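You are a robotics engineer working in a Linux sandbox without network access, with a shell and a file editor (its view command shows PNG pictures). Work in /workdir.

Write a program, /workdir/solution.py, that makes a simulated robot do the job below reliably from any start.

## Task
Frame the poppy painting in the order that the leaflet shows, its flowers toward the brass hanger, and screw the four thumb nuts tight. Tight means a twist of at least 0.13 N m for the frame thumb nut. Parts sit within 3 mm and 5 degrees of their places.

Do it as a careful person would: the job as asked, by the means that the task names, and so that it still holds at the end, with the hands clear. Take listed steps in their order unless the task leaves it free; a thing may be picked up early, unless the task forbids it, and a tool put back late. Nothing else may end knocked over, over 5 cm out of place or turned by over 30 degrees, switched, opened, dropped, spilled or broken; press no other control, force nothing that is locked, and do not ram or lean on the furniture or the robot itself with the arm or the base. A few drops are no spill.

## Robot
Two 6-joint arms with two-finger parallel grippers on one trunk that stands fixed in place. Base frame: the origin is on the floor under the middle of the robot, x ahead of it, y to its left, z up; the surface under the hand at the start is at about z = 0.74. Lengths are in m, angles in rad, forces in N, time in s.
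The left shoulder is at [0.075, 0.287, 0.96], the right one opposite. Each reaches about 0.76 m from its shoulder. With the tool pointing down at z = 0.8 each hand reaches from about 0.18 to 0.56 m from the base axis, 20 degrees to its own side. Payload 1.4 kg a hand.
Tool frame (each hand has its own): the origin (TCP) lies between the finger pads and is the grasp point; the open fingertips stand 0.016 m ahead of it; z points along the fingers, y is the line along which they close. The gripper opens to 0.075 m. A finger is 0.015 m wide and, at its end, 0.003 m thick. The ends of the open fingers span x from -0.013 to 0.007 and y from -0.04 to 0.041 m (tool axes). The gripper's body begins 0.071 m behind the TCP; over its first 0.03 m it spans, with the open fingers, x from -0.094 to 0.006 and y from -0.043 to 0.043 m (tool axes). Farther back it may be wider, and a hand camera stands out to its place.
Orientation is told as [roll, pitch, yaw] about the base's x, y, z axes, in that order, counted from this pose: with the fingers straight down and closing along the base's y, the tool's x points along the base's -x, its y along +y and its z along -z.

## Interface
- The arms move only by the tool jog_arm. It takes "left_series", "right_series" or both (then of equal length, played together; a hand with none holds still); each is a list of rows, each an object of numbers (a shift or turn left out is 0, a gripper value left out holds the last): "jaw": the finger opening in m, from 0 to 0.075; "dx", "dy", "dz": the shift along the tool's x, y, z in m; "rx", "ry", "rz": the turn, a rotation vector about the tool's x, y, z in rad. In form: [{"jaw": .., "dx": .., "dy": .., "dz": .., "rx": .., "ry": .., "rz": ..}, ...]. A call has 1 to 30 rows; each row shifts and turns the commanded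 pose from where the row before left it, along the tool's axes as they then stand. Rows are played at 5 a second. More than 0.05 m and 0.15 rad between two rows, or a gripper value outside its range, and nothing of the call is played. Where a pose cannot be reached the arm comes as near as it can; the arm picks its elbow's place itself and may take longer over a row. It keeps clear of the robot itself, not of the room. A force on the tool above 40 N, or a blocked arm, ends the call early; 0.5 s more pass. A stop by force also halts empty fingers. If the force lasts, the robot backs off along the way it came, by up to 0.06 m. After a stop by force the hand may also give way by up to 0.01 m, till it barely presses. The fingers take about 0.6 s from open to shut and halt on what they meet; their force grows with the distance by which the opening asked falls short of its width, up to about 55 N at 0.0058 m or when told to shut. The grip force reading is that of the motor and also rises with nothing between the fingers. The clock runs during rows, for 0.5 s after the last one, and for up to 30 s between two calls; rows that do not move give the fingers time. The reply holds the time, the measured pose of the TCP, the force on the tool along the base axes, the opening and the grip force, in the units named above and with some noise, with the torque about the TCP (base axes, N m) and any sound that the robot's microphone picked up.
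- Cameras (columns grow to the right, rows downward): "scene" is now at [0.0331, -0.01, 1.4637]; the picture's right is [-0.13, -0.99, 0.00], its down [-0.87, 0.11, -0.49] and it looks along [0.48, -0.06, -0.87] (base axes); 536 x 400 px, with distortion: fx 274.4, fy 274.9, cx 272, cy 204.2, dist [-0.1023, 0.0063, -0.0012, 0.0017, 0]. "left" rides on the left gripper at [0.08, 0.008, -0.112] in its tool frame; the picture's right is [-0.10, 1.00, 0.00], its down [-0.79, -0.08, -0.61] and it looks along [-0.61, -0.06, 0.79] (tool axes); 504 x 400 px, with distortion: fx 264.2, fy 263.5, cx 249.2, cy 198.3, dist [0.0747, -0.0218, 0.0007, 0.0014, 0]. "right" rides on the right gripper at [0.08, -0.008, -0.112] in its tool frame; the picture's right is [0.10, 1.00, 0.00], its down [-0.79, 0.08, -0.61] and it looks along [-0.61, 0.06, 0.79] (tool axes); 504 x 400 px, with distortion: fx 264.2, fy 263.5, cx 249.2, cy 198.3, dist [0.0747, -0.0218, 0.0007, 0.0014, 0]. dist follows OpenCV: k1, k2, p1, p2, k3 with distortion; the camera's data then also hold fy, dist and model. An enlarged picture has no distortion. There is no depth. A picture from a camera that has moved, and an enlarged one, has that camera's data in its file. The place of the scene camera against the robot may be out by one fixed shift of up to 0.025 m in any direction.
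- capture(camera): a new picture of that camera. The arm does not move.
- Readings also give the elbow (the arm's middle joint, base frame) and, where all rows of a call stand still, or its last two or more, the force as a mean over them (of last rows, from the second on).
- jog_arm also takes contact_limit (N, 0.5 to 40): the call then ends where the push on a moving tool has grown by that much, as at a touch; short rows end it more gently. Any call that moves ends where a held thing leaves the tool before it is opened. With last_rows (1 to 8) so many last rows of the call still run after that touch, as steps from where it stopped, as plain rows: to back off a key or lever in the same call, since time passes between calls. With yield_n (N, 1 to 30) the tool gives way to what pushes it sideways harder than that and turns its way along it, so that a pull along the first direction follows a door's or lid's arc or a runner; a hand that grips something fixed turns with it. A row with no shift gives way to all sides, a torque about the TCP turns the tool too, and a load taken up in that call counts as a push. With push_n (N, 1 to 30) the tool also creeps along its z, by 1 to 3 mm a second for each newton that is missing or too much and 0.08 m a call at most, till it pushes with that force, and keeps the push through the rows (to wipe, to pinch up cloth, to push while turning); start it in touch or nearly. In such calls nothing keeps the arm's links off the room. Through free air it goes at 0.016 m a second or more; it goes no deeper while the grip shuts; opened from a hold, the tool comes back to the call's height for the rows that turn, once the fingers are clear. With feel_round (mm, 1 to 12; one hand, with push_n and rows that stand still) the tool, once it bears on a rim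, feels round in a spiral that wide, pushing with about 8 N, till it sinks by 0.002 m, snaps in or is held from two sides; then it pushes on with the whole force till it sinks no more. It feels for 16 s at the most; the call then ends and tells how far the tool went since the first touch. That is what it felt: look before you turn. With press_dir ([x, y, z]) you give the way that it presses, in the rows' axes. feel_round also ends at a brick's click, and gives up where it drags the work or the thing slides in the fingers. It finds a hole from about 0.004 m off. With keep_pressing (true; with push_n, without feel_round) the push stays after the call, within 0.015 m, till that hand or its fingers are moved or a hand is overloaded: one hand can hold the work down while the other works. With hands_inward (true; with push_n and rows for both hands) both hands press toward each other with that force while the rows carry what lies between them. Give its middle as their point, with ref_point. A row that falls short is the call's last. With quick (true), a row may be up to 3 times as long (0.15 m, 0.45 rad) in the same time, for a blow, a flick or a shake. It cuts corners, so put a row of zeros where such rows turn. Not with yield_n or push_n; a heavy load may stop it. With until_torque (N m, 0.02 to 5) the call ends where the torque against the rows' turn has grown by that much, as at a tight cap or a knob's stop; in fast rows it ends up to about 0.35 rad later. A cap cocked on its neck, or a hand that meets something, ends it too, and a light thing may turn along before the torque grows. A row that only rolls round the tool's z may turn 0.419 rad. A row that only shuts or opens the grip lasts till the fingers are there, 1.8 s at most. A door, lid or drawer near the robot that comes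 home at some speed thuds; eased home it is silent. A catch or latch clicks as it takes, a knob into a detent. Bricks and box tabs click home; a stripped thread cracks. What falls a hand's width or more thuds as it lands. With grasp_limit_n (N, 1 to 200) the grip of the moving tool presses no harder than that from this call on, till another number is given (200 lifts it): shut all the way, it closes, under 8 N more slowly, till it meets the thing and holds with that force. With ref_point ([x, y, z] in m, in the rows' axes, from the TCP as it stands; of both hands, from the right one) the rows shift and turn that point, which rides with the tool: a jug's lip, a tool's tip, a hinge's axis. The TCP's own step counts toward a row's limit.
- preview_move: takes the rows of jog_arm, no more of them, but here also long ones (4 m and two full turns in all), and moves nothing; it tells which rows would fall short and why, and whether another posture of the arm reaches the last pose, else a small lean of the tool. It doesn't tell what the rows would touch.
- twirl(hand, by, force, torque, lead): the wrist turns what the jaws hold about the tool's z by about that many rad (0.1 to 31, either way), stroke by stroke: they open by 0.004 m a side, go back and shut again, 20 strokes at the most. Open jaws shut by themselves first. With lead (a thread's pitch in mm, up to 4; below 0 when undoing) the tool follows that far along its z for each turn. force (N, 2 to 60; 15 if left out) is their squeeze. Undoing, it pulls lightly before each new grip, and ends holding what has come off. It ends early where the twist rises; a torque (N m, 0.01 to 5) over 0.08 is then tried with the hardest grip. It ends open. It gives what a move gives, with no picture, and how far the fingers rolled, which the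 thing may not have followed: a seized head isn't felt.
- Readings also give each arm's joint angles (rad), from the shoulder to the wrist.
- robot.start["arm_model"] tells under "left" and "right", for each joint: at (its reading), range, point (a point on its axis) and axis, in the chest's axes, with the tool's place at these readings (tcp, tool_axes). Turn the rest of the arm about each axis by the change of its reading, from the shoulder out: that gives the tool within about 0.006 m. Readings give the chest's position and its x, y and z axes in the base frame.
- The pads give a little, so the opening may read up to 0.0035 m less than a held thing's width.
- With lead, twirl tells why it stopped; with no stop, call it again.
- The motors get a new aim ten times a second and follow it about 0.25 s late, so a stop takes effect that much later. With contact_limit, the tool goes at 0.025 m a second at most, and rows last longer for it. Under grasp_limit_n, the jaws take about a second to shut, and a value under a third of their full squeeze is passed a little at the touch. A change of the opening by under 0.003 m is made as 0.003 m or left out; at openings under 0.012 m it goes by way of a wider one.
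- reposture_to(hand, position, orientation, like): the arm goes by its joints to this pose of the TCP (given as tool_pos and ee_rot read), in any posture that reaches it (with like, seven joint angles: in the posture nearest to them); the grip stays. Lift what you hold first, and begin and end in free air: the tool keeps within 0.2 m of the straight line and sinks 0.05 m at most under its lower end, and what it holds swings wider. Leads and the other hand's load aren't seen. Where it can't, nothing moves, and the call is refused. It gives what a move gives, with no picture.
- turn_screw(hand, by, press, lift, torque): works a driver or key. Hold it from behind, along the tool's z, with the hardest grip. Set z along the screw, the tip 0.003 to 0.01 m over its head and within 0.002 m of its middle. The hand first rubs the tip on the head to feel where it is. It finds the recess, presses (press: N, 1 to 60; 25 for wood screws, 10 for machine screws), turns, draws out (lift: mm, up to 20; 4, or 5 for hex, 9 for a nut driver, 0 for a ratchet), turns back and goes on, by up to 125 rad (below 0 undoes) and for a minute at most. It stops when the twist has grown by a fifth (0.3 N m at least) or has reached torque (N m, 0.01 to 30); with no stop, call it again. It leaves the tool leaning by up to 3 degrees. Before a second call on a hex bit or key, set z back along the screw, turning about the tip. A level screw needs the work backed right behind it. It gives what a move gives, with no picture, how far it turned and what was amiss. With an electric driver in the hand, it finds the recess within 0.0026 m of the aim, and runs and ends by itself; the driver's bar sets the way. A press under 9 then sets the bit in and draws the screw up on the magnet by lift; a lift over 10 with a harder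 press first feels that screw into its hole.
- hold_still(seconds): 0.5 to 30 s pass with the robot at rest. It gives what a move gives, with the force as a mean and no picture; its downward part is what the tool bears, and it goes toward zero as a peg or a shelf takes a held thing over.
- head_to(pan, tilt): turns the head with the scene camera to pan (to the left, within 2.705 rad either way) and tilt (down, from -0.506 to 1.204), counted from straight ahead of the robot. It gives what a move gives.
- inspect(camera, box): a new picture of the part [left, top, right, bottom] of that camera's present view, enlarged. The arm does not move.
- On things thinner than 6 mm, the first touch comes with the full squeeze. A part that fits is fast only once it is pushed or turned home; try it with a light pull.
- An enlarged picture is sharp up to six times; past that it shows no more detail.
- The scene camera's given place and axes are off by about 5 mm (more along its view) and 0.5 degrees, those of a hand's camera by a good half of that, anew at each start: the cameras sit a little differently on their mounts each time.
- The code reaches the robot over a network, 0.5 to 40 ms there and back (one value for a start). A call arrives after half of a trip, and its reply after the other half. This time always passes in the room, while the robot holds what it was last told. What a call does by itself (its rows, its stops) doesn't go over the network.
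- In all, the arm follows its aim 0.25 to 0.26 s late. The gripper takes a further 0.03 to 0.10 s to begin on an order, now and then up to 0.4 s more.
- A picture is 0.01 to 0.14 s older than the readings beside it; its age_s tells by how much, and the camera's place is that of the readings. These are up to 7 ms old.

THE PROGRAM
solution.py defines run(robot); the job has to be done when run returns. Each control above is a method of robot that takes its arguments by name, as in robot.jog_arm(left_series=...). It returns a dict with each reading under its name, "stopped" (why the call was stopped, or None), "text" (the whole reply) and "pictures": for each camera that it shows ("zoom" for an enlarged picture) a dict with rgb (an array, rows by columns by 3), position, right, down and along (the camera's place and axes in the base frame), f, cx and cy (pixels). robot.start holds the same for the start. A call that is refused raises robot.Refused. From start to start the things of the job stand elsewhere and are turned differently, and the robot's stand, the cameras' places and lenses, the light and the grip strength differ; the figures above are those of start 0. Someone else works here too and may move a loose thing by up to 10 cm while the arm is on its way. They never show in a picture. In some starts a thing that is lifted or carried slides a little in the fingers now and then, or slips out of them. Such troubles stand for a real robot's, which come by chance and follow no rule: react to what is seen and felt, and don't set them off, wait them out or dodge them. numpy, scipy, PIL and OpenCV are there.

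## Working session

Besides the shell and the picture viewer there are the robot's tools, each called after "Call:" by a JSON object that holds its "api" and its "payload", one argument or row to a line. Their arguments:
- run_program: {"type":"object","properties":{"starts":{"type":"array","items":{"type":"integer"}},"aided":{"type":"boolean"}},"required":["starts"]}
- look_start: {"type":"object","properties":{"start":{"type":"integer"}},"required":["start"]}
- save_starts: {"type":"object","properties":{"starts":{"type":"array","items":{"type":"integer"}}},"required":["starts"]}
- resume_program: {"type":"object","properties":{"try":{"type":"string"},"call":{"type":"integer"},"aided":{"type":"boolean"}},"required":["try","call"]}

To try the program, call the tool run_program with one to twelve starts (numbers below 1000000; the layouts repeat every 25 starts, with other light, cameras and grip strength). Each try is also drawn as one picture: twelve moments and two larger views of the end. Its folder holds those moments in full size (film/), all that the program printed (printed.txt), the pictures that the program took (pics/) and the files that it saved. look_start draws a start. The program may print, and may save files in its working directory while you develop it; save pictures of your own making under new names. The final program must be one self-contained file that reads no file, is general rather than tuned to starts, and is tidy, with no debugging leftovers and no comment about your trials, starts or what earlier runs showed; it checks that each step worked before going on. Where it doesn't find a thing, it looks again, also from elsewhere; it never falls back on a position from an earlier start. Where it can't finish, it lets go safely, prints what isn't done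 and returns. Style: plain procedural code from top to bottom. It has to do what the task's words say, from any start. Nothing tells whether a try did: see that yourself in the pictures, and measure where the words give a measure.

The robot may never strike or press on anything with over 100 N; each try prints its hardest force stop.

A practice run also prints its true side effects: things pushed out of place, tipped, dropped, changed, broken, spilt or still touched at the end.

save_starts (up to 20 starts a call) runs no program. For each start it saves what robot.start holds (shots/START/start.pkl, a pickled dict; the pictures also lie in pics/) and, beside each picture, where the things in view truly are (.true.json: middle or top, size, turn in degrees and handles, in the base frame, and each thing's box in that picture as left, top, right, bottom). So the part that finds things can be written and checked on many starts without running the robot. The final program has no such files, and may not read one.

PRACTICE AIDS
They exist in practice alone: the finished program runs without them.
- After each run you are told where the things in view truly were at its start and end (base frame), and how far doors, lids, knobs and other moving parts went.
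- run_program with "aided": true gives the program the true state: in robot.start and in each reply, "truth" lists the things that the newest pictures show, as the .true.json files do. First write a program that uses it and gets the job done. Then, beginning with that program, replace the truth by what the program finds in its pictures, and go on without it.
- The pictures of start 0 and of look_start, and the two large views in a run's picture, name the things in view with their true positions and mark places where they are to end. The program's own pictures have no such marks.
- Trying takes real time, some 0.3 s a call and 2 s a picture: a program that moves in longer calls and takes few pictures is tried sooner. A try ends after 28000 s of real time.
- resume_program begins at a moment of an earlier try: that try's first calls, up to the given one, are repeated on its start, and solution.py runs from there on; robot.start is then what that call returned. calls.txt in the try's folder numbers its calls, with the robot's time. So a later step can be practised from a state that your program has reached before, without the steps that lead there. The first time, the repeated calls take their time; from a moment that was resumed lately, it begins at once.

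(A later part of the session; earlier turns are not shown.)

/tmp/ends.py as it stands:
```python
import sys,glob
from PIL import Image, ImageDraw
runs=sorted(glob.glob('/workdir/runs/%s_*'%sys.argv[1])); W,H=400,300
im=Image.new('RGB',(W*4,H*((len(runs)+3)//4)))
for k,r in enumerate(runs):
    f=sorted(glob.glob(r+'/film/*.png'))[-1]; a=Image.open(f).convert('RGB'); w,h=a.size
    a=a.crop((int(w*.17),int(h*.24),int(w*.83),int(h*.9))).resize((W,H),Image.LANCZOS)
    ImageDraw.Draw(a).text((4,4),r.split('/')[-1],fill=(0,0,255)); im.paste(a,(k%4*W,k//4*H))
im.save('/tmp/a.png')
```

Call:
{"api": "run_program", "payload": {
  "starts": [212,213,214,215,216,217,218,219,220,221,222,223]
}}

```text
start 212: the program ran to its end; ended at 1607 s after 988 calls; force stops 0; side effects: none; picture: runs/060_start212/film.png
truly, at the start (base frame, m): frame back middle [0.547, 0.063, 0.763], turned -84.0 degrees; poppy painting middle [0.59, -0.152, 0.755], turned -96.0 degrees; red window mount middle [0.331, 0.164, 0.755], turned -91.0 degrees; cream window mount middle [0.361, -0.202, 0.755], turned -101.0 degrees; gilt slip middle [0.306, -0.01, 0.755], turned -85.0 degrees; acrylic pane middle [0.318, 0.387, 0.755], turned -77.0 degrees; walnut frame middle [0.523, 0.318, 0.746], turned 11.0 degrees; frame thumb nut middle [0.388, -0.345, 0.746], turned 86.0 degrees; frame thumb nut middle [0.545, -0.32, 0.746], turned -18.0 degrees; frame thumb nut middle [0.661, -0.363, 0.746], turned -178.0 degrees; frame thumb nut middle [0.73, -0.252, 0.746], turned -103.0 degrees; red tube middle [0.313, -0.439, 0.748], turned -5.0 degrees; sheet rest middle [0.331, 0.164, 0.747], turned -91.0 degrees; white box right front ear middle [0.278, -0.552, 0.741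], turned to -0.0 degrees (shut 90.0, open 0.0); sheet rest middle [0.306, -0.01, 0.747], turned -85.0 degrees; white box inner wall middle [0.383, -0.5, 0.741], turned to -0.0 degrees (shut 90.0, open 0.0)
truly, at the end (base frame, m): frame back middle [0.428, -0.014, 0.763], turned 85.0 degrees; poppy painting middle [0.44, -0.015, 0.749], turned 85.0 degrees; red window mount middle [0.44, -0.015, 0.752], turned 85.0 degrees; cream window mount middle [0.44, -0.015, 0.755], turned 85.0 degrees; gilt slip middle [0.44, -0.015, 0.758], turned 85.0 degrees; acrylic pane middle [0.44, -0.015, 0.761], turned 85.0 degrees; walnut frame middle [0.44, -0.015, 0.769], turned 85.0 degrees; frame thumb nut middle [0.497, -0.106, 0.782], turned 90.0 degrees; frame thumb nut middle [0.513, 0.064, 0.782], turned 148.0 degrees; frame thumb nut middle [0.383, 0.076, 0.782], turned -158.0 degrees; frame thumb nut middle [0.367, -0.093, 0.782], turned -99.0 degrees; red tube middle [0.313, -0.439, 0.748], turned -5.0 degrees; white box right front ear middle [0.278, -0.552, 0.741], turned to -0.0 degrees (shut 90.0, open 0.0); sheet rest middle [0.318, 0.387, 0.747], turned -77.0 degrees; white box inner wall middle [0.383, -0.5, 0.741], turned to -0.0 degrees (shut 90.0, open 0.0); white box wall top middle [0.383, -0.526, 0.741], turned to -0.0 degrees (shut 90.0, open 0.0)
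truly, parts that move: white box right front ear turns from 90 (shut) to 0 (open) degrees: -0 at the start, -0 to -0 on the way, -0 at the end; white box inner wall turns from 90 (shut) to 0 (open) degrees: -0 at the start, -0 to -0 on the way, -0 at the end; white box wall top turns from 90 (shut) to 0 (open) degrees: -0 at the start, -0 to -0 on the way, -0 at the end; white box front wall turns from 90 (shut) to 0 (open) degrees: -0 at the start, -0 to -0 on the way, -0 at the end; white box right side turns from 90 (shut) to 0 (open) degrees: -0 at the start, -0 to -0 on the way, -0 at the end; white box left front ear turns from 90 (shut) to 0 (open) degrees: -0 at the start, -0 to -0 on the way, -0 at the end
Nut 1 is tight, with a twist of 0.30 N m.
Nut 2 is tight, with a twist of 0.32 N m.
Nut 3 is tight, with a twist of 0.30 N m.
Nut 4 is tight, with a twist of 0.26 N m.
The painting is framed and the four nuts are tight.

start 213: the program ran to its end; ended at 1469 s after 960 calls; force stops 0; side effects: none; picture: runs/060_start213/film.png
truly, at the start (base frame, m): frame back middle [0.496, -0.032, 0.763], turned -89.0 degrees; poppy painting middle [0.481, -0.251, 0.755], turned -88.0 degrees; red window mount middle [0.298, 0.064, 0.755], turned -92.0 degrees; cream window mount middle [0.275, -0.347, 0.755], turned -90.0 degrees; gilt slip middle [0.291, -0.134, 0.755], turned -83.0 degrees; acrylic pane middle [0.329, 0.294, 0.755], turned -82.0 degrees; walnut frame middle [0.546, 0.212, 0.746], turned 178.0 degrees; frame thumb nut middle [0.389, -0.275, 0.746], turned -167.0 degrees; frame thumb nut middle [0.557, -0.392, 0.746], turned 46.0 degrees; frame thumb nut middle [0.64, -0.356, 0.746], turned 160.0 degrees; frame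 thumb nut middle [0.678, -0.29, 0.746], turned -23.0 degrees; red tube middle [0.313, -0.539, 0.748], turned -5.0 degrees; sheet rest middle [0.298, 0.064, 0.747], turned -92.0 degrees; sheet rest middle [0.275, -0.347, 0.747], turned -90.0 degrees; white box right front ear middle [0.278, -0.652, 0.741], turned to -0.0 degrees (shut 90.0, open 0.0); white box inner wall middle [0.383, -0.6, 0.741], turned to -0.0 degrees (shut 90.0, open 0.0)
truly, at the end (base frame, m): frame back middle [0.457, -0.043, 0.763], turned -48.0 degrees; poppy painting middle [0.448, -0.051, 0.749], turned -48.0 degrees; red window mount middle [0.448, -0.051, 0.752], turned -48.0 degrees; cream window mount middle [0.448, -0.051, 0.755], turned 132.0 degrees; gilt slip middle [0.447, -0.051, 0.758], turned -48.0 degrees; acrylic pane middle [0.448, -0.05, 0.761], turned -48.0 degrees; walnut frame middle [0.448, -0.05, 0.769], turned 132.0 degrees; frame thumb nut middle [0.456, -0.157, 0.782], turned -133.0 degrees; frame thumb nut middle [0.343, -0.031, 0.782], turned 126.0 degrees; frame thumb nut middle [0.44, 0.056, 0.782], turned 167.0 degrees; frame thumb nut middle [0.553, -0.071, 0.782], turned 18.0 degrees; sheet rest middle [0.275, -0.347, 0.747], turned -90.0 degrees; sheet rest middle [0.33, 0.293, 0.747], turned -80.0 degrees; red tube middle [0.313, -0.539, 0.748], turned -5.0 degrees; white box right front ear middle [0.278, -0.652, 0.741], turned to -0.0 degrees (shut 90.0, open 0.0); white box inner wall middle [0.383, -0.6, 0.741], turned to -0.0 degrees (shut 90.0, open 0.0)
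truly, parts that move: white box right front ear turns from 90 (shut) to 0 (open) degrees: -0 at the start, -0 to -0 on the way, -0 at the end; white box inner wall turns from 90 (shut) to 0 (open) degrees: -0 at the start, -0 to -0 on the way, -0 at the end; white box left front ear turns from 90 (shut) to 0 (open) degrees: -0 at the start, -0 to -0 on the way, -0 at the end
Nut 1 is tight, with a twist of 0.39 N m.
Nut 2 is tight, with a twist of 0.32 N m.
Nut 3 is tight, with a twist of 0.24 N m.
Nut 4 is tight, with a twist of 0.27 N m.
The painting is framed and the four nuts are tight.

start 214: the program ran to its end; ended at 1404 s after 894 calls; force stops 0; side effects: none; picture: runs/060_start214/film.png
truly, at the start (base frame, m): frame back middle [0.517, -0.049, 0.763], turned -92.0 degrees; poppy painting middle [0.507, -0.285, 0.755], turned -102.0 degrees; red window mount middle [0.345, 0.067, 0.755], turned -92.0 degrees; cream window mount middle [0.365, -0.307, 0.755], turned -91.0 degrees; gilt slip middle [0.353, -0.122, 0.755], turned -90.0 degrees; acrylic pane middle [0.338, 0.286, 0.755], turned -92.0 degrees; walnut frame middle [0.597, 0.211, 0.746], turned -107.0 degrees; frame thumb nut middle [0.269, -0.166, 0.746], turned 164.0 degrees; frame thumb nut middle [0.269, -0.346, 0.746], turned -69.0 degrees; frame thumb nut middle [0.561, -0.397, 0.746], turned -91.0 degrees; frame thumb nut middle [0.694, -0.408, 0.746], turned -20.0 degrees; sheet rest middle [0.345, 0.067, 0.747], turned -92.0 degrees; sheet rest middle [0.353, -0.122, 0.747], turned -90.0 degrees; sheet rest middle [0.338, 0.286, 0.747], turned -92.0 degrees; sheet rest middle [0.365, -0.307, 0.747], turned -91.0 degrees; sheet rest middle [0.507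, -0.285, 0.747], turned -102.0 degrees
truly, at the end (base frame, m): frame back middle [0.502, -0.06, 0.763], turned 140.0 degrees; poppy painting middle [0.51, -0.051, 0.749], turned 140.0 degrees; red window mount middle [0.51, -0.051, 0.752], turned 140.0 degrees; cream window mount middle [0.51, -0.051, 0.755], turned -40.0 degrees; gilt slip middle [0.511, -0.051, 0.758], turned 140.0 degrees; acrylic pane middle [0.511, -0.051, 0.761], turned 140.0 degrees; walnut frame middle [0.51, -0.052, 0.769], turned 140.0 degrees; frame thumb nut middle [0.487, 0.053, 0.782], turned -13.0 degrees; frame thumb nut middle [0.403, -0.046, 0.782], turned -12.0 degrees; frame thumb nut middle [0.617, -0.056, 0.782], turned -177.0 degrees; frame thumb nut middle [0.533, -0.155, 0.782], turned -27.0 degrees; sheet rest middle [0.339, 0.286, 0.747], turned -91.0 degrees; red tube middle [0.363, -0.539, 0.748], turned -5.0 degrees; sheet rest middle [0.365, -0.307, 0.747], turned -91.0 degrees; white box right front ear middle [0.328, -0.652, 0.741], turned to -0.0 degrees (shut 90.0, open 0.0); white box inner wall middle [0.433, -0.6, 0.741], turned to -0.0 degrees (shut 90.0, open 0.0)
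truly, parts that move: white box right front ear turns from 90 (shut) to 0 (open) degrees: -0 at the start, -0 to -0 on the way, -0 at the end; white box inner wall turns from 90 (shut) to 0 (open) degrees: -0 at the start, -0 to -0 on the way, -0 at the end; white box wall top turns from 90 (shut) to 0 (open) degrees: -0 at the start, -0 to -0 on the way, -0 at the end; white box left front ear turns from 90 (shut) to 0 (open) degrees: -0 at the start, -0 to -0 on the way, -0 at the end
Nut 1 is tight, with a twist of 0.32 N m.
Nut 2 is tight, with a twist of 0.29 N m.
Nut 3 is tight, with a twist of 0.26 N m.
Nut 4 is tight, with a twist of 0.22 N m.
The painting is framed and the four nuts are tight.

start 215: the program ran to its end; ended at 1708 s after 1112 calls; force stops 0; side effects: none; picture: runs/060_start215/film.png
truly, at the start (base frame, m): frame back middle [0.598, 0.085, 0.763], turned -163.0 degrees; poppy painting middle [0.607, -0.149, 0.755], turned -95.0 degrees; red window mount middle [0.398, 0.148, 0.755], turned -93.0 degrees; cream window mount middle [0.39, -0.215, 0.755], turned -90.0 degrees; gilt slip middle [0.389, -0.038, 0.755], turned -92.0 degrees; acrylic pane middle [0.397, 0.347, 0.755], turned -96.0 degrees; walnut frame middle [0.584, 0.339, 0.746], turned 168.0 degrees; frame thumb nut middle [0.545, -0.287, 0.746], turned 178.0 degrees; frame thumb nut middle [0.496, -0.266, 0.746], turned -81.0 degrees; frame thumb nut middle [0.479, -0.224, 0.746], turned 160.0 degrees; frame thumb nut middle [0.569, -0.355, 0.746], turned -139.0 degrees; sheet rest middle [0.398, 0.148, 0.747], turned -93.0 degrees; red tube middle [0.413, -0.438, 0.748], turned -5.0 degrees; white box right front ear middle [0.378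, -0.551, 0.741], turned to -0.0 degrees (shut 90.0, open 0.0); sheet rest middle [0.389, -0.038, 0.747], turned -92.0 degrees; white box inner wall middle [0.483, -0.499, 0.741], turned to -0.0 degrees (shut 90.0, open 0.0)
truly, at the end (base frame, m): frame back middle [0.568, 0.01, 0.763], turned 170.0 degrees; poppy painting middle [0.57, 0.021, 0.749], turned 170.0 degrees; red window mount middle [0.57, 0.021, 0.752], turned 170.0 degrees; cream window mount middle [0.57, 0.021, 0.755], turned 170.0 degrees; gilt slip middle [0.57, 0.021, 0.758], turned 170.0 degrees; acrylic pane middle [0.57, 0.022, 0.761], turned 170.0 degrees; walnut frame middle [0.57, 0.021, 0.769], turned -10.0 degrees; frame thumb nut middle [0.642, -0.057, 0.782], turned -30.0 degrees; frame thumb nut middle [0.665, 0.071, 0.782], turned 91.0 degrees; frame thumb nut middle [0.498, 0.1, 0.782], turned 64.0 degrees; frame thumb nut middle [0.475, -0.028, 0.782], turned -122.0 degrees; sheet rest middle [0.397, 0.346, 0.747], turned -96.0 degrees; white box right front ear middle [0.378, -0.551, 0.741], turned to -0.0 degrees (shut 90.0, open 0.0); red tube middle [0.413, -0.438, 0.748], turned -5.0 degrees; white box right side middle [0.378, -0.653, 0.741], turned to -0.0 degrees (shut 90.0, open 0.0); sheet rest middle [0.398, 0.148, 0.747], turned -93.0 degrees
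truly, parts that move: white box right front ear turns from 90 (shut) to 0 (open) degrees: -0 at the start, -0 to -0 on the way, -0 at the end; white box inner wall turns from 90 (shut) to 0 (open) degrees: -0 at the start, -0 to -0 on the way, -0 at the end; white box right side turns from 90 (shut) to 0 (open) degrees: -0 at the start, -0 to -0 on the way, -0 at the end; white box wall top turns from 90 (shut) to 0 (open) degrees: -0 at the start, -0 to -0 on the way, -0 at the end; white box left front ear turns from 90 (shut) to 0 (open) degrees: -0 at the start, -0 to -0 on the way, -0 at the end
Setback: the cream slipped out of the fingers
Nut 1 is tight, with a twist of 0.23 N m.
Nut 2 is tight, with a twist of 0.28 N m.
Setback: the nut 2 slipped out of the fingers
Nut 3 is tight, with a twist of 0.26 N m.
Nut 4 is tight, with a twist of 0.23 N m.
The painting is framed and the four nuts are tight.

start 216: the program ran to its end; ended at 1455 s after 908 calls; force stops 0; side effects: none; picture: runs/060_start216/film.png
truly, at the start (base frame, m): frame back middle [0.508, -0.016, 0.763], turned -18.0 degrees; poppy painting middle [0.509, -0.302, 0.755], turned -97.0 degrees; red window mount middle [0.273, -0.003, 0.755], turned -90.0 degrees; cream window mount middle [0.295, -0.373, 0.755], turned -83.0 degrees; gilt slip middle [0.313, -0.182, 0.755], turned -86.0 degrees; acrylic pane middle [0.296, 0.239, 0.755], turned -84.0 degrees; walnut frame middle [0.57, 0.279, 0.746], turned 28.0 degrees; frame thumb nut middle [0.415, -0.424, 0.746], turned -48.0 degrees; frame thumb nut middle [0.413, -0.311, 0.746], turned 157.0 degrees; frame thumb nut middle [0.471, -0.515, 0.746], turned 107.0 degrees; frame thumb nut middle [0.448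, -0.471, 0.746], turned 119.0 degrees; sheet rest middle [0.273, -0.003, 0.747], turned -90.0 degrees; sheet rest middle [0.313, -0.182, 0.747], turned -86.0 degrees; sheet rest middle [0.295, -0.373, 0.747], turned -83.0 degrees; sheet rest middle [0.296, 0.239, 0.747], turned -84.0 degrees; sheet rest middle [0.509, -0.302, 0.747], turned -97.0 degrees
truly, at the end (base frame, m): frame back middle [0.448, -0.051, 0.763], turned 168.0 degrees; poppy painting middle [0.451, -0.04, 0.749], turned 168.0 degrees; red window mount middle [0.451, -0.04, 0.752], turned 168.0 degrees; cream window mount middle [0.45, -0.04, 0.755], turned -12.0 degrees; gilt slip middle [0.451, -0.04, 0.758], turned 168.0 degrees; acrylic pane middle [0.451, -0.04, 0.761], turned 168.0 degrees; walnut frame middle [0.45, -0.04, 0.769], turned 168.0 degrees; frame thumb nut middle [0.548, 0.006, 0.782], turned -104.0 degrees; frame thumb nut middle [0.381, 0.042, 0.782], turned 61.0 degrees; frame thumb nut middle [0.52, -0.121, 0.782], turned 117.0 degrees; frame thumb nut middle [0.354, -0.085, 0.782], turned 155.0 degrees; sheet rest middle [0.296, 0.239, 0.747], turned -84.0 degrees; sheet rest middle [0.295, -0.373, 0.747], turned -83.0 degrees; red tube middle [0.313, -0.589, 0.748], turned -5.0 degrees; white box right front ear middle [0.278, -0.702, 0.741], turned to -0.0 degrees (shut 90.0, open 0.0); white box inner wall middle [0.383, -0.65, 0.741], turned to -0.0 degrees (shut 90.0, open 0.0)
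truly, parts that move: white box inner wall turns from 90 (shut) to 0 (open) degrees: -0 at the start, -0 to -0 on the way, -0 at the end; white box right front ear turns from 90 (shut) to 0 (open) degrees: -0 at the start, -0 to -0 on the way, -0 at the end; white box wall top turns from 90 (shut) to 0 (open) degrees: -0 at the start, -0 to -0 on the way, -0 at the end; white box left front ear turns from 90 (shut) to 0 (open) degrees: -0 at the start, -0 to -0 on the way, -0 at the end
Setback: the frame is not where it was
Nut 1 is tight, with a twist of 0.29 N m.
Nut 2 is tight, with a twist of 0.30 N m.
Nut 3 is tight, with a twist of 0.24 N m.
Nut 4 is tight, with a twist of 0.27 N m.
The painting is framed and the four nuts are tight.

start 217: the program ran to its end; ended at 1584 s after 992 calls; force stops 0; side effects: none; picture: runs/060_start217/film.png
truly, at the start (base frame, m): frame back middle [0.51, 0.115, 0.763], turned -72.0 degrees; poppy painting middle [0.483, -0.145, 0.755], turned -90.0 degrees; red window mount middle [0.303, 0.182, 0.755], turned -97.0 degrees; cream window mount middle [0.274, -0.238, 0.755], turned -93.0 degrees; gilt slip middle [0.321, 0.003, 0.755], turned -92.0 degrees; acrylic pane middle [0.286, 0.382, 0.755], turned -88.0 degrees; walnut frame middle [0.516, 0.401, 0.746], turned -110.0 degrees; frame thumb nut middle [0.576, -0.042, 0.746], turned -79.0 degrees; frame thumb nut middle [0.274, -0.12, 0.746], turned 72.0 degrees; frame thumb nut middle [0.407, -0.347, 0.746], turned -94.0 degrees; frame thumb nut middle [0.656, -0.277, 0.746], turned 68.0 degrees; red tube middle [0.313, -0.439, 0.748], turned -5.0 degrees; sheet rest middle [0.303, 0.182, 0.747], turned -97.0 degrees; white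 box right front ear middle [0.278, -0.552, 0.741], turned to -0.0 degrees (shut 90.0, open 0.0); white box inner wall middle [0.383, -0.5, 0.741], turned to -0.0 degrees (shut 90.0, open 0.0); white box wall top middle [0.383, -0.526, 0.741], turned to -0.0 degrees (shut 90.0, open 0.0)
truly, at the end (base frame, m): frame back middle [0.475, 0.032, 0.763], turned 121.0 degrees; poppy painting middle [0.486, 0.038, 0.749], turned 121.0 degrees; red window mount middle [0.486, 0.038, 0.752], turned 121.0 degrees; cream window mount middle [0.485, 0.039, 0.755], turned 121.0 degrees; gilt slip middle [0.486, 0.038, 0.758], turned 121.0 degrees; acrylic pane middle [0.485, 0.039, 0.761], turned 121.0 degrees; walnut frame middle [0.486, 0.038, 0.769], turned 121.0 degrees; frame thumb nut middle [0.473, -0.068, 0.782], turned 4.0 degrees; frame thumb nut middle [0.498, 0.145, 0.782], turned -102.0 degrees; frame thumb nut middle [0.585, -0.002, 0.782], turned 19.0 degrees; frame thumb nut middle [0.386, 0.078, 0.782], turned 87.0 degrees; sheet rest middle [0.286, 0.38, 0.747], turned -87.0 degrees; red tube middle [0.313, -0.439, 0.748], turned -5.0 degrees; white box right front ear middle [0.278, -0.552, 0.741], turned to -0.0 degrees (shut 90.0, open 0.0); sheet rest middle [0.303, 0.182, 0.747], turned -97.0 degrees; white box inner wall middle [0.383, -0.5, 0.741], turned to -0.0 degrees (shut 90.0, open 0.0)
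truly, parts that move: white box right front ear turns from 90 (shut) to 0 (open) degrees: -0 at the start, -0 to -0 on the way, -0 at the end; white box inner wall turns from 90 (shut) to 0 (open) degrees: -0 at the start, -0 to -0 on the way, -0 at the end; white box wall top turns from 90 (shut) to 0 (open) degrees: -0 at the start, -0 to -0 on the way, -0 at the end; white box left front ear turns from 90 (shut) to 0 (open) degrees: -0 at the start, -0 to -0 on the way, -0 at the end
Setback: the nut 0 slipped out of the fingers
Nut 1 is tight, with a twist of 0.23 N m.
Nut 2 is tight, with a twist of 0.26 N m.
Nut 3 is tight, with a twist of 0.24 N m.
Nut 4 is tight, with a twist of 0.29 N m.
The painting is framed and the four nuts are tight.

start 218: the program ran to its end; ended at 1490 s after 950 calls; force stops 0; side effects: none; picture: runs/060_start218/film.png
truly, at the start (base frame, m): frame back middle [0.477, -0.042, 0.763], turned -93.0 degrees; poppy painting middle [0.528, -0.288, 0.755], turned -88.0 degrees; red window mount middle [0.278, 0.059, 0.755], turned -91.0 degrees; cream window mount middle [0.29, -0.339, 0.755], turned -97.0 degrees; gilt slip middle [0.288, -0.138, 0.755], turned -86.0 degrees; acrylic pane middle [0.301, 0.283, 0.755], turned -116.0 degrees; walnut frame middle [0.517, 0.286, 0.746], turned 107.0 degrees; frame thumb nut middle [0.428, -0.178, 0.746], turned 156.0 degrees; frame thumb nut middle [0.491, -0.437, 0.746], turned -48.0 degrees; frame thumb nut middle [0.618, -0.262, 0.746], turned 107.0 degrees; frame thumb nut middle [0.552, -0.435, 0.746], turned -82.0 degrees; sheet rest middle [0.301, 0.283, 0.747], turned -116.0 degrees; red tube middle [0.313, -0.539, 0.748], turned -5.0 degrees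; white box right front ear middle [0.278, -0.652, 0.741], turned to -0.0 degrees (shut 90.0, open 0.0); sheet rest middle [0.29, -0.339, 0.747], turned -97.0 degrees; white box inner wall middle [0.383, -0.6, 0.741], turned to -0.0 degrees (shut 90.0, open 0.0)
truly, at the end (base frame, m): frame back middle [0.445, -0.132, 0.763], turned -80.0 degrees; poppy painting middle [0.433, -0.133, 0.749], turned -80.0 degrees; red window mount middle [0.433, -0.133, 0.752], turned 100.0 degrees; cream window mount middle [0.434, -0.134, 0.755], turned 100.0 degrees; gilt slip middle [0.434, -0.134, 0.758], turned 100.0 degrees; acrylic pane middle [0.434, -0.134, 0.761], turned 100.0 degrees; walnut frame middle [0.433, -0.134, 0.769], turned 100.0 degrees; frame thumb nut middle [0.354, -0.061, 0.782], turned 123.0 degrees; frame thumb nut middle [0.384, -0.229, 0.782], turned -57.0 degrees; frame thumb nut middle [0.482, -0.039, 0.782], turned 123.0 degrees; frame thumb nut middle [0.512, -0.206, 0.782], turned -78.0 degrees; sheet rest middle [0.299, 0.277, 0.747], turned -116.0 degrees; red tube middle [0.313, -0.539, 0.748], turned -5.0 degrees; sheet rest middle [0.29, -0.339, 0.747], turned -97.0 degrees; white box right front ear middle [0.278, -0.652, 0.741], turned to -0.0 degrees (shut 90.0, open 0.0); white box inner wall middle [0.383, -0.6, 0.741], turned to -0.0 degrees (shut 90.0, open 0.0)
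truly, parts that move: white box right front ear turns from 90 (shut) to 0 (open) degrees: -0 at the start, -0 to -0 on the way, -0 at the end; white box inner wall turns from 90 (shut) to 0 (open) degrees: -0 at the start, -0 to -0 on the way, -0 at the end; white box wall top turns from 90 (shut) to 0 (open) degrees: -0 at the start, -0 to -0 on the way, -0 at the end; white box left front ear turns from 90 (shut) to 0 (open) degrees: -0 at the start, -0 to -0 on the way, -0 at the end
Nut 1 is tight, with a twist of 0.41 N m.
Nut 2 is tight, with a twist of 0.26 N m.
Nut 3 is tight, with a twist of 0.27 N m.
Setback: the fingers did not close on the part
Nut 4 is tight, with a twist of 0.31 N m.
The painting is framed and the four nuts are tight.

start 219: the program ran to its end; ended at 1567 s after 965 calls; force stops 0; side effects: none; picture: runs/060_start219/film.png
truly, at the start (base frame, m): frame back middle [0.544, 0.075, 0.763], turned 112.0 degrees; poppy painting middle [0.551, -0.175, 0.755], turned -58.0 degrees; red window mount middle [0.324, 0.187, 0.755], turned -90.0 degrees; cream window mount middle [0.387, -0.214, 0.755], turned -95.0 degrees; gilt slip middle [0.34, -0.031, 0.755], turned -90.0 degrees; acrylic pane middle [0.345, 0.36, 0.755], turned -90.0 degrees; walnut frame middle [0.57, 0.382, 0.746], turned 67.0 degrees; frame thumb nut middle [0.282, -0.223, 0.746], turned 32.0 degrees; frame thumb nut middle [0.767, -0.294, 0.746], turned -76.0 degrees; frame thumb nut middle [0.574, -0.349, 0.746], turned 27.0 degrees; frame thumb nut middle [0.419, -0.356, 0.746], turned -97.0 degrees; sheet rest middle [0.324, 0.187, 0.747], turned -90.0 degrees; red tube middle [0.363, -0.439, 0.748], turned -5.0 degrees;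 white box right front ear middle [0.328, -0.552, 0.741], turned to -0.0 degrees (shut 90.0, open 0.0); sheet rest middle [0.34, -0.031, 0.747], turned -90.0 degrees; white box inner wall middle [0.433, -0.5, 0.741], turned to -0.0 degrees (shut 90.0, open 0.0)
truly, at the end (base frame, m): frame back middle [0.518, 0.0, 0.763], turned -120.0 degrees; poppy painting middle [0.508, 0.007, 0.749], turned -119.0 degrees; red window mount middle [0.508, 0.007, 0.752], turned -119.0 degrees; cream window mount middle [0.507, 0.006, 0.755], turned -119.0 degrees; gilt slip middle [0.508, 0.007, 0.758], turned -119.0 degrees; acrylic pane middle [0.508, 0.006, 0.761], turned 61.0 degrees; walnut frame middle [0.507, 0.006, 0.769], turned -120.0 degrees; frame thumb nut middle [0.606, 0.048, 0.782], turned -146.0 degrees; frame thumb nut middle [0.522, -0.1, 0.782], turned -66.0 degrees; frame thumb nut middle [0.493, 0.112, 0.782], turned -107.0 degrees; frame thumb nut middle [0.409, -0.036, 0.782], turned -67.0 degrees; sheet rest middle [0.345, 0.357, 0.747], turned -91.0 degrees; white box right front ear middle [0.328, -0.552, 0.741], turned to -0.0 degrees (shut 90.0, open 0.0); red tube middle [0.363, -0.439, 0.748], turned -5.0 degrees; sheet rest middle [0.324, 0.187, 0.747], turned -90.0 degrees; white box right side middle [0.327, -0.654, 0.741], turned to -0.0 degrees (shut 90.0, open 0.0)
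truly, parts that move: white box right front ear turns from 90 (shut) to 0 (open) degrees: -0 at the start, -0 to -0 on the way, -0 at the end; white box inner wall turns from 90 (shut) to 0 (open) degrees: -0 at the start, -0 to -0 on the way, -0 at the end; white box wall top turns from 90 (shut) to 0 (open) degrees: -0 at the start, -0 to -0 on the way, -0 at the end; white box right side turns from 90 (shut) to 0 (open) degrees: -0 at the start, -0 to -0 on the way, -0 at the end; white box left front ear turns from 90 (shut) to 0 (open) degrees: -0 at the start, -0 to -0 on the way, -0 at the end
Nut 1 is tight, with a twist of 0.29 N m.
Nut 2 is tight, with a twist of 0.24 N m.
Nut 3 is tight, with a twist of 0.22 N m.
Nut 4 is tight, with a twist of 0.23 N m.
The painting is framed and the four nuts are tight.

start 220: the program ran to its end; ended at 1486 s after 959 calls; force stops 0; side effects: none; picture: runs/060_start220/film.png
truly, at the start (base frame, m): frame back middle [0.517, 0.093, 0.763], turned -92.0 degrees; poppy painting middle [0.594, -0.108, 0.755], turned -99.0 degrees; red window mount middle [0.328, 0.163, 0.755], turned -89.0 degrees; cream window mount middle [0.341, -0.207, 0.755], turned -96.0 degrees; gilt slip middle [0.339, -0.02, 0.755], turned -92.0 degrees; acrylic pane middle [0.438, 0.34, 0.755], turned -83.0 degrees; walnut frame middle [0.666, 0.378, 0.746], turned -131.0 degrees; frame thumb nut middle [0.456, -0.105, 0.746], turned 3.0 degrees; frame thumb nut middle [0.536, -0.245, 0.746], turned 107.0 degrees; frame thumb nut middle [0.527, -0.329, 0.746], turned 127.0 degrees; frame thumb nut middle [0.601, -0.289, 0.746], turned -20.0 degrees; red tube middle [0.363, -0.439, 0.748], turned -5.0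 degrees; white box right front ear middle [0.328, -0.552, 0.741], turned to -0.0 degrees (shut 90.0, open 0.0); sheet rest middle [0.328, 0.163, 0.747], turned -89.0 degrees; white box inner wall middle [0.433, -0.5, 0.741], turned to -0.0 degrees (shut 90.0, open 0.0); white box wall top middle [0.433, -0.526, 0.741], turned to -0.0 degrees (shut 90.0, open 0.0)
truly, at the end (base frame, m): frame back middle [0.485, 0.033, 0.763], turned 135.0 degrees; poppy painting middle [0.493, 0.042, 0.749], turned 135.0 degrees; red window mount middle [0.493, 0.041, 0.752], turned 135.0 degrees; cream window mount middle [0.494, 0.042, 0.755], turned 135.0 degrees; gilt slip middle [0.493, 0.042, 0.758], turned 135.0 degrees; acrylic pane middle [0.493, 0.042, 0.761], turned 135.0 degrees; walnut frame middle [0.493, 0.041, 0.769], turned 135.0 degrees; frame thumb nut middle [0.478, 0.147, 0.782], turned -139.0 degrees; frame thumb nut middle [0.6, 0.028, 0.782], turned -135.0 degrees; frame thumb nut middle [0.508, -0.064, 0.782], turned -97.0 degrees; frame thumb nut middle [0.387, 0.055, 0.782], turned 6.0 degrees; white box right front ear middle [0.328, -0.552, 0.741], turned to -0.0 degrees (shut 90.0, open 0.0); red tube middle [0.363, -0.439, 0.748], turned -5.0 degrees; sheet rest middle [0.427, 0.34, 0.747], turned -83.0 degrees; sheet rest middle [0.328, 0.163, 0.747], turned -89.0 degrees; white box right side middle [0.327, -0.654, 0.741], turned to -0.0 degrees (shut 90.0, open 0.0)
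truly, parts that move: white box right front ear turns from 90 (shut) to 0 (open) degrees: -0 at the start, -0 to -0 on the way, -0 at the end; white box inner wall turns from 90 (shut) to 0 (open) degrees: -0 at the start, -0 to -0 on the way, -0 at the end; white box wall top turns from 90 (shut) to 0 (open) degrees: -0 at the start, -0 to -0 on the way, -0 at the end; white box front wall turns from 90 (shut) to 0 (open) degrees: -0 at the start, -0 to -0 on the way, -0 at the end; white box right side turns from 90 (shut) to 0 (open) degrees: -0 at the start, -0 to -0 on the way, -0 at the end; white box left front ear turns from 90 (shut) to 0 (open) degrees: -0 at the start, -0 to -0 on the way, -0 at the end
Setback: the pane is not where it was
Setback: the pane is not where it was
Setback: the fingers did not close on the part
Nut 1 is tight, with a twist of 0.28 N m.
Nut 2 is tight, with a twist of 0.39 N m.
Nut 3 is tight, with a twist of 0.31 N m.
Nut 4 is tight, with a twist of 0.31 N m.
The painting is framed and the four nuts are tight.

start 221: the program ran to its end; ended at 1447 s after 920 calls; force stops 0; side effects: none; picture: runs/060_start221/film.png
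truly, at the start (base frame, m): frame back middle [0.426, 0.019, 0.763], turned -89.0 degrees; poppy painting middle [0.405, -0.189, 0.755], turned -103.0 degrees; red window mount middle [0.249, 0.116, 0.755], turned -92.0 degrees; cream window mount middle [0.244, -0.275, 0.755], turned -85.0 degrees; gilt slip middle [0.241, -0.073, 0.755], turned -81.0 degrees; acrylic pane middle [0.271, 0.288, 0.755], turned -95.0 degrees; walnut frame middle [0.472, 0.314, 0.746], turned 21.0 degrees; frame thumb nut middle [0.438, -0.337, 0.746], turned -154.0 degrees; frame thumb nut middle [0.57, -0.051, 0.746], turned -82.0 degrees; frame thumb nut middle [0.334, -0.422, 0.746], turned 151.0 degrees; sheet rest middle [0.249, 0.116, 0.747], turned -92.0 degrees; sheet rest middle [0.241, -0.073, 0.747], turned -81.0 degrees; sheet rest middle [0.405, -0.189, 0.747], turned -103.0 degrees; sheet rest middle [0.271, 0.288, 0.747], turned -95.0 degrees; sheet rest middle [0.244, -0.275, 0.747], turned -85.0 degrees; red tube middle [0.263, -0.489, 0.748], turned -5.0 degrees
truly, at the end (base frame, m): frame back middle [0.433, 0.003, 0.763], turned -19.0 degrees; poppy painting middle [0.43, -0.009, 0.749], turned -19.0 degrees; red window mount middle [0.429, -0.008, 0.752], turned -19.0 degrees; cream window mount middle [0.43, -0.009, 0.755], turned 161.0 degrees; gilt slip middle [0.429, -0.009, 0.758], turned -19.0 degrees; acrylic pane middle [0.429, -0.008, 0.761], turned -19.0 degrees; walnut frame middle [0.43, -0.008, 0.769], turned -20.0 degrees; frame thumb nut middle [0.328, -0.042, 0.782], turned -54.0 degrees; frame thumb nut middle [0.488, -0.098, 0.782], turned -25.0 degrees; frame thumb nut middle [0.371, 0.081, 0.782], turned -100.0 degrees; frame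 thumb nut middle [0.531, 0.024, 0.782], turned -112.0 degrees; red tube middle [0.263, -0.489, 0.748], turned -5.0 degrees; sheet rest middle [0.271, 0.285, 0.747], turned -94.0 degrees; white box right front ear middle [0.228, -0.602, 0.741], turned to -0.0 degrees (shut 90.0, open 0.0); white box inner wall middle [0.333, -0.55, 0.741], turned to -0.0 degrees (shut 90.0, open 0.0); white box wall top middle [0.333, -0.576, 0.741], turned to -0.0 degrees (shut 90.0, open 0.0)
truly, parts that move: white box inner wall turns from 90 (shut) to 0 (open) degrees: -0 at the start, -0 to -0 on the way, -0 at the end; white box wall top turns from 90 (shut) to 0 (open) degrees: -0 at the start, -0 to -0 on the way, -0 at the end; white box front wall turns from 90 (shut) to 0 (open) degrees: -0 at the start, -0 to -0 on the way, -0 at the end; white box right front ear turns from 90 (shut) to 0 (open) degrees: -0 at the start, -0 to -0 on the way, -0 at the end; white box left front ear turns from 90 (shut) to 0 (open) degrees: -0 at the start, -0 to -0 on the way, -0 at the end
Nut 1 is tight, with a twist of 0.26 N m.
Nut 2 is tight, with a twist of 0.28 N m.
Nut 3 is tight, with a twist of 0.26 N m.
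Nut 4 is tight, with a twist of 0.34 N m.
The painting is framed and the four nuts are tight.

start 222: the program ran to its end; ended at 1311 s after 834 calls; force stops 0; side effects: none; picture: runs/060_start222/film.png
truly, at the start (base frame, m): frame back middle [0.479, -0.051, 0.763], turned -98.0 degrees; poppy painting middle [0.553, -0.298, 0.755], turned -110.0 degrees; red window mount middle [0.284, 0.003, 0.755], turned -89.0 degrees; cream window mount middle [0.294, -0.356, 0.755], turned -101.0 degrees; gilt slip middle [0.281, -0.166, 0.755], turned -87.0 degrees; acrylic pane middle [0.273, 0.224, 0.755], turned -90.0 degrees; walnut frame middle [0.508, 0.231, 0.746], turned -57.0 degrees; frame thumb nut middle [0.41, -0.447, 0.746], turned 165.0 degrees; frame thumb nut middle [0.42, -0.499, 0.746], turned -39.0 degrees; frame thumb nut middle [0.476, -0.505, 0.746], turned 53.0 degrees; frame thumb nut middle [0.436, -0.227, 0.746], turned 172.0 degrees; sheet rest middle [0.284, 0.003, 0.747], turned -89.0 degrees; sheet rest middle [0.281, -0.166, 0.747], turned -87.0 degrees; sheet rest middle [0.294, -0.356, 0.747], turned -101.0 degrees; sheet rest middle [0.273, 0.224, 0.747], turned -90.0 degrees; sheet rest middle [0.553, -0.298, 0.747], turned -110.0 degrees
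truly, at the end (base frame, m): frame back middle [0.45, -0.096, 0.763], turned -59.0 degrees; poppy painting middle [0.439, -0.102, 0.749], turned -59.0 degrees; red window mount middle [0.44, -0.103, 0.752], turned -59.0 degrees; cream window mount middle [0.44, -0.103, 0.755], turned 121.0 degrees; gilt slip middle [0.439, -0.102, 0.758], turned -59.0 degrees; acrylic pane middle [0.44, -0.102, 0.761], turned -59.0 degrees; walnut frame middle [0.439, -0.103, 0.769], turned -59.0 degrees; frame thumb nut middle [0.34, -0.062, 0.782], turned -111.0 degrees; frame thumb nut middle [0.427, -0.209, 0.782], turned 29.0 degrees; frame thumb nut middle [0.452, 0.004, 0.782], turned 80.0 degrees; frame thumb nut middle [0.539, -0.143, 0.782], turned 175.0 degrees; sheet rest middle [0.274, 0.223, 0.747], turned -90.0 degrees; sheet rest middle [0.294, -0.356, 0.747], turned -101.0 degrees; red tube middle [0.313, -0.589, 0.748], turned -5.0 degrees; white box right front ear middle [0.278, -0.702, 0.741], turned to -0.0 degrees (shut 90.0, open 0.0); white box inner wall middle [0.383, -0.65, 0.741], turned to -0.0 degrees (shut 90.0, open 0.0)
truly, parts that move: white box inner wall turns from 90 (shut) to 0 (open) degrees: -0 at the start, -0 to -0 on the way, -0 at the end; white box right front ear turns from 90 (shut) to 0 (open) degrees: -0 at the start, -0 to -0 on the way, -0 at the end; white box wall top turns from 90 (shut) to 0 (open) degrees: -0 at the start, -0 to -0 on the way, -0 at the end; white box left front ear turns from 90 (shut) to 0 (open) degrees: -0 at the start, -0 to -0 on the way, -0 at the end
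Nut 1 is tight, with a twist of 0.29 N m.
Nut 2 is tight, with a twist of 0.26 N m.
Nut 3 is tight, with a twist of 0.26 N m.
Nut 4 is tight, with a twist of 0.27 N m.
The painting is framed and the four nuts are tight.

start 223: the program ran to its end; ended at 1428 s after 887 calls; force stops 0; side effects: none; picture: runs/060_start223/film.png
truly, at the start (base frame, m): frame back middle [0.456, 0.14, 0.763], turned 65.0 degrees; poppy painting middle [0.423, -0.092, 0.755], turned -80.0 degrees; red window mount middle [0.242, 0.196, 0.755], turned -88.0 degrees; cream window mount middle [0.231, -0.189, 0.755], turned -93.0 degrees; gilt slip middle [0.253, -0.006, 0.755], turned -81.0 degrees; acrylic pane middle [0.242, 0.402, 0.755], turned -94.0 degrees; walnut frame middle [0.452, 0.457, 0.746], turned -155.0 degrees; frame thumb nut middle [0.476, -0.231, 0.746], turned -65.0 degrees; frame thumb nut middle [0.422, -0.241, 0.746], turned 58.0 degrees; frame thumb nut middle [0.561, -0.175, 0.746], turned 87.0 degrees; frame thumb nut middle [0.548, -0.047, 0.746], turned 166.0 degrees; sheet rest middle [0.253, -0.006, 0.747], turned -81.0 degrees; sheet rest middle [0.242, 0.196, 0.747], turned -88.0 degrees; sheet rest middle [0.231, -0.189, 0.747], turned -93.0 degrees; sheet rest middle [0.423, -0.092, 0.747], turned -80.0 degrees; sheet rest middle [0.242, 0.402, 0.747], turned -94.0 degrees
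truly, at the end (base frame, m): frame back middle [0.41, 0.068, 0.763], turned -91.0 degrees; poppy painting middle [0.398, 0.069, 0.749], turned -90.0 degrees; red window mount middle [0.398, 0.068, 0.752], turned -90.0 degrees; cream window mount middle [0.398, 0.068, 0.755], turned -91.0 degrees; gilt slip middle [0.398, 0.069, 0.758], turned -90.0 degrees; acrylic pane middle [0.399, 0.069, 0.761], turned 89.0 degrees; walnut frame middle [0.399, 0.068, 0.769], turned 89.0 degrees; frame thumb nut middle [0.334, 0.154, 0.782], turned 169.0 degrees; frame thumb nut middle [0.332, -0.016, 0.782], turned 73.0 degrees; frame thumb nut middle [0.464, 0.153, 0.782], turned -50.0 degrees; frame thumb nut middle [0.462, -0.017, 0.782], turned 149.0 degrees; sheet rest middle [0.242, 0.395, 0.747], turned -95.0 degrees; white box right front ear middle [0.228, -0.502, 0.741], turned to -0.0 degrees (shut 90.0, open 0.0); red tube middle [0.263, -0.389, 0.748], turned -5.0 degrees; white box wall top middle [0.333, -0.476, 0.741], turned to -0.0 degrees (shut 90.0, open 0.0); white box inner wall middle [0.333, -0.45, 0.741], turned to -0.0 degrees (shut 90.0, open 0.0)
truly, parts that move: white box right front ear turns from 90 (shut) to 0 (open) degrees: -0 at the start, -0 to -0 on the way, -0 at the end; white box wall top turns from 90 (shut) to 0 (open) degrees: -0 at the start, -0 to -0 on the way, -0 at the end; white box right side turns from 90 (shut) to 0 (open) degrees: -0 at the start, -0 to -0 on the way, -0 at the end; white box inner wall turns from 90 (shut) to 0 (open) degrees: -0 at the start, -0 to -0 on the way, -0 at the end
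Nut 1 is tight, with a twist of 0.36 N m.
Nut 2 is tight, with a twist of 0.29 N m.
Nut 3 is tight, with a twist of 0.22 N m.
Nut 4 is tight, with a twist of 0.30 N m.
The painting is framed and the four nuts are tight.
```

```bash
cd /workdir && cmp solution.py /tmp/final_v2.py && echo same && wc -l solution.py && python3 /tmp/ends.py 060 && ls
```

```text
same
2478 solution.py
__pycache__
dev
pics
runs
shots
solution.py
start0
```

View /tmp/a.png

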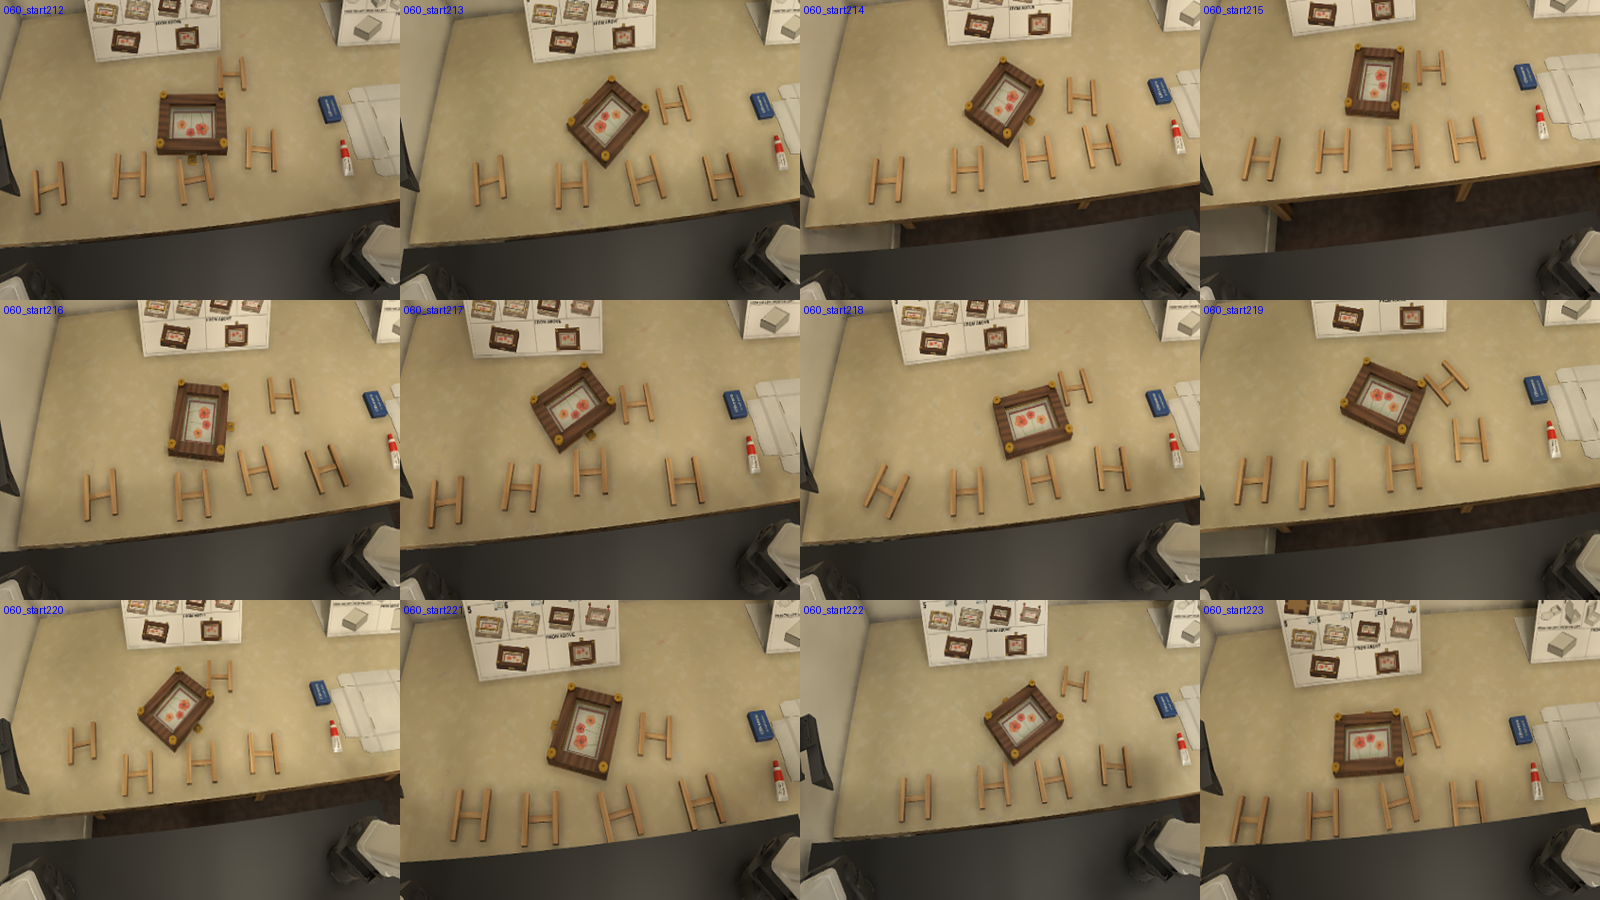

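```bash
cd /workdir && ls runs | tail -14; ls runs/060_start219; ls runs/060_start219/film | head -20; for s in 212 213 214 215 216 217 218 219 220 221 222 223; do echo "== $s"; cat runs/060_start$s/printed.txt | head -20; done
```

```text
058_start206
059_start204
060_start212
060_start213
060_start214
060_start215
060_start216
060_start217
060_start218
060_start219
060_start220
060_start221
060_start222
060_start223
calls.txt
film
film.png
pics
printed.txt
solution.py
00_0s.png
01_48s.png
02_105s.png
03_171s.png
04_284s.png
05_442s.png
06_600s.png
07_796s.png
08_971s.png
09_1173s.png
10_1308s.png
11_1567s.png
== 212
Nut 1 is tight, with a twist of 0.30 N m.
Nut 2 is tight, with a twist of 0.32 N m.
Nut 3 is tight, with a twist of 0.30 N m.
Nut 4 is tight, with a twist of 0.26 N m.
The painting is framed and the four nuts are tight.
== 213
Nut 1 is tight, with a twist of 0.39 N m.
Nut 2 is tight, with a twist of 0.32 N m.
Nut 3 is tight, with a twist of 0.24 N m.
Nut 4 is tight, with a twist of 0.27 N m.
The painting is framed and the four nuts are tight.
== 214
Nut 1 is tight, with a twist of 0.32 N m.
Nut 2 is tight, with a twist of 0.29 N m.
Nut 3 is tight, with a twist of 0.26 N m.
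Nut 4 is tight, with a twist of 0.22 N m.
The painting is framed and the four nuts are tight.
== 215
Setback: the cream slipped out of the fingers
Nut 1 is tight, with a twist of 0.23 N m.
Nut 2 is tight, with a twist of 0.28 N m.
Setback: the nut 2 slipped out of the fingers
Nut 3 is tight, with a twist of 0.26 N m.
Nut 4 is tight, with a twist of 0.23 N m.
The painting is framed and the four nuts are tight.
== 216
Setback: the frame is not where it was
Nut 1 is tight, with a twist of 0.29 N m.
Nut 2 is tight, with a twist of 0.30 N m.
Nut 3 is tight, with a twist of 0.24 N m.
Nut 4 is tight, with a twist of 0.27 N m.
The painting is framed and the four nuts are tight.
== 217
Setback: the nut 0 slipped out of the fingers
Nut 1 is tight, with a twist of 0.23 N m.
Nut 2 is tight, with a twist of 0.26 N m.
Nut 3 is tight, with a twist of 0.24 N m.
Nut 4 is tight, with a twist of 0.29 N m.
The painting is framed and the four nuts are tight.
== 218
Nut 1 is tight, with a twist of 0.41 N m.
Nut 2 is tight, with a twist of 0.26 N m.
Nut 3 is tight, with a twist of 0.27 N m.
Setback: the fingers did not close on the part
Nut 4 is tight, with a twist of 0.31 N m.
The painting is framed and the four nuts are tight.
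== 219
Nut 1 is tight, with a twist of 0.29 N m.
Nut 2 is tight, with a twist of 0.24 N m.
Nut 3 is tight, with a twist of 0.22 N m.
Nut 4 is tight, with a twist of 0.23 N m.
The painting is framed and the four nuts are tight.
== 220
Setback: the pane is not where it was
Setback: the pane is not where it was
Setback: the fingers did not close on the part
Nut 1 is tight, with a twist of 0.28 N m.
Nut 2 is tight, with a twist of 0.39 N m.
Nut 3 is tight, with a twist of 0.31 N m.
Nut 4 is tight, with a twist of 0.31 N m.
The painting is framed and the four nuts are tight.
== 221
Nut 1 is tight, with a twist of 0.26 N m.
Nut 2 is tight, with a twist of 0.28 N m.
Nut 3 is tight, with a twist of 0.26 N m.
Nut 4 is tight, with a twist of 0.34 N m.
The painting is framed and the four nuts are tight.
== 222
Nut 1 is tight, with a twist of 0.29 N m.
Nut 2 is tight, with a twist of 0.26 N m.
Nut 3 is tight, with a twist of 0.26 N m.
Nut 4 is tight, with a twist of 0.27 N m.
The painting is framed and the four nuts are tight.
== 223
Nut 1 is tight, with a twist of 0.36 N m.
Nut 2 is tight, with a twist of 0.29 N m.
Nut 3 is tight, with a twist of 0.22 N m.
Nut 4 is tight, with a twist of 0.30 N m.
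The painting is framed and the four nuts are tight.
```

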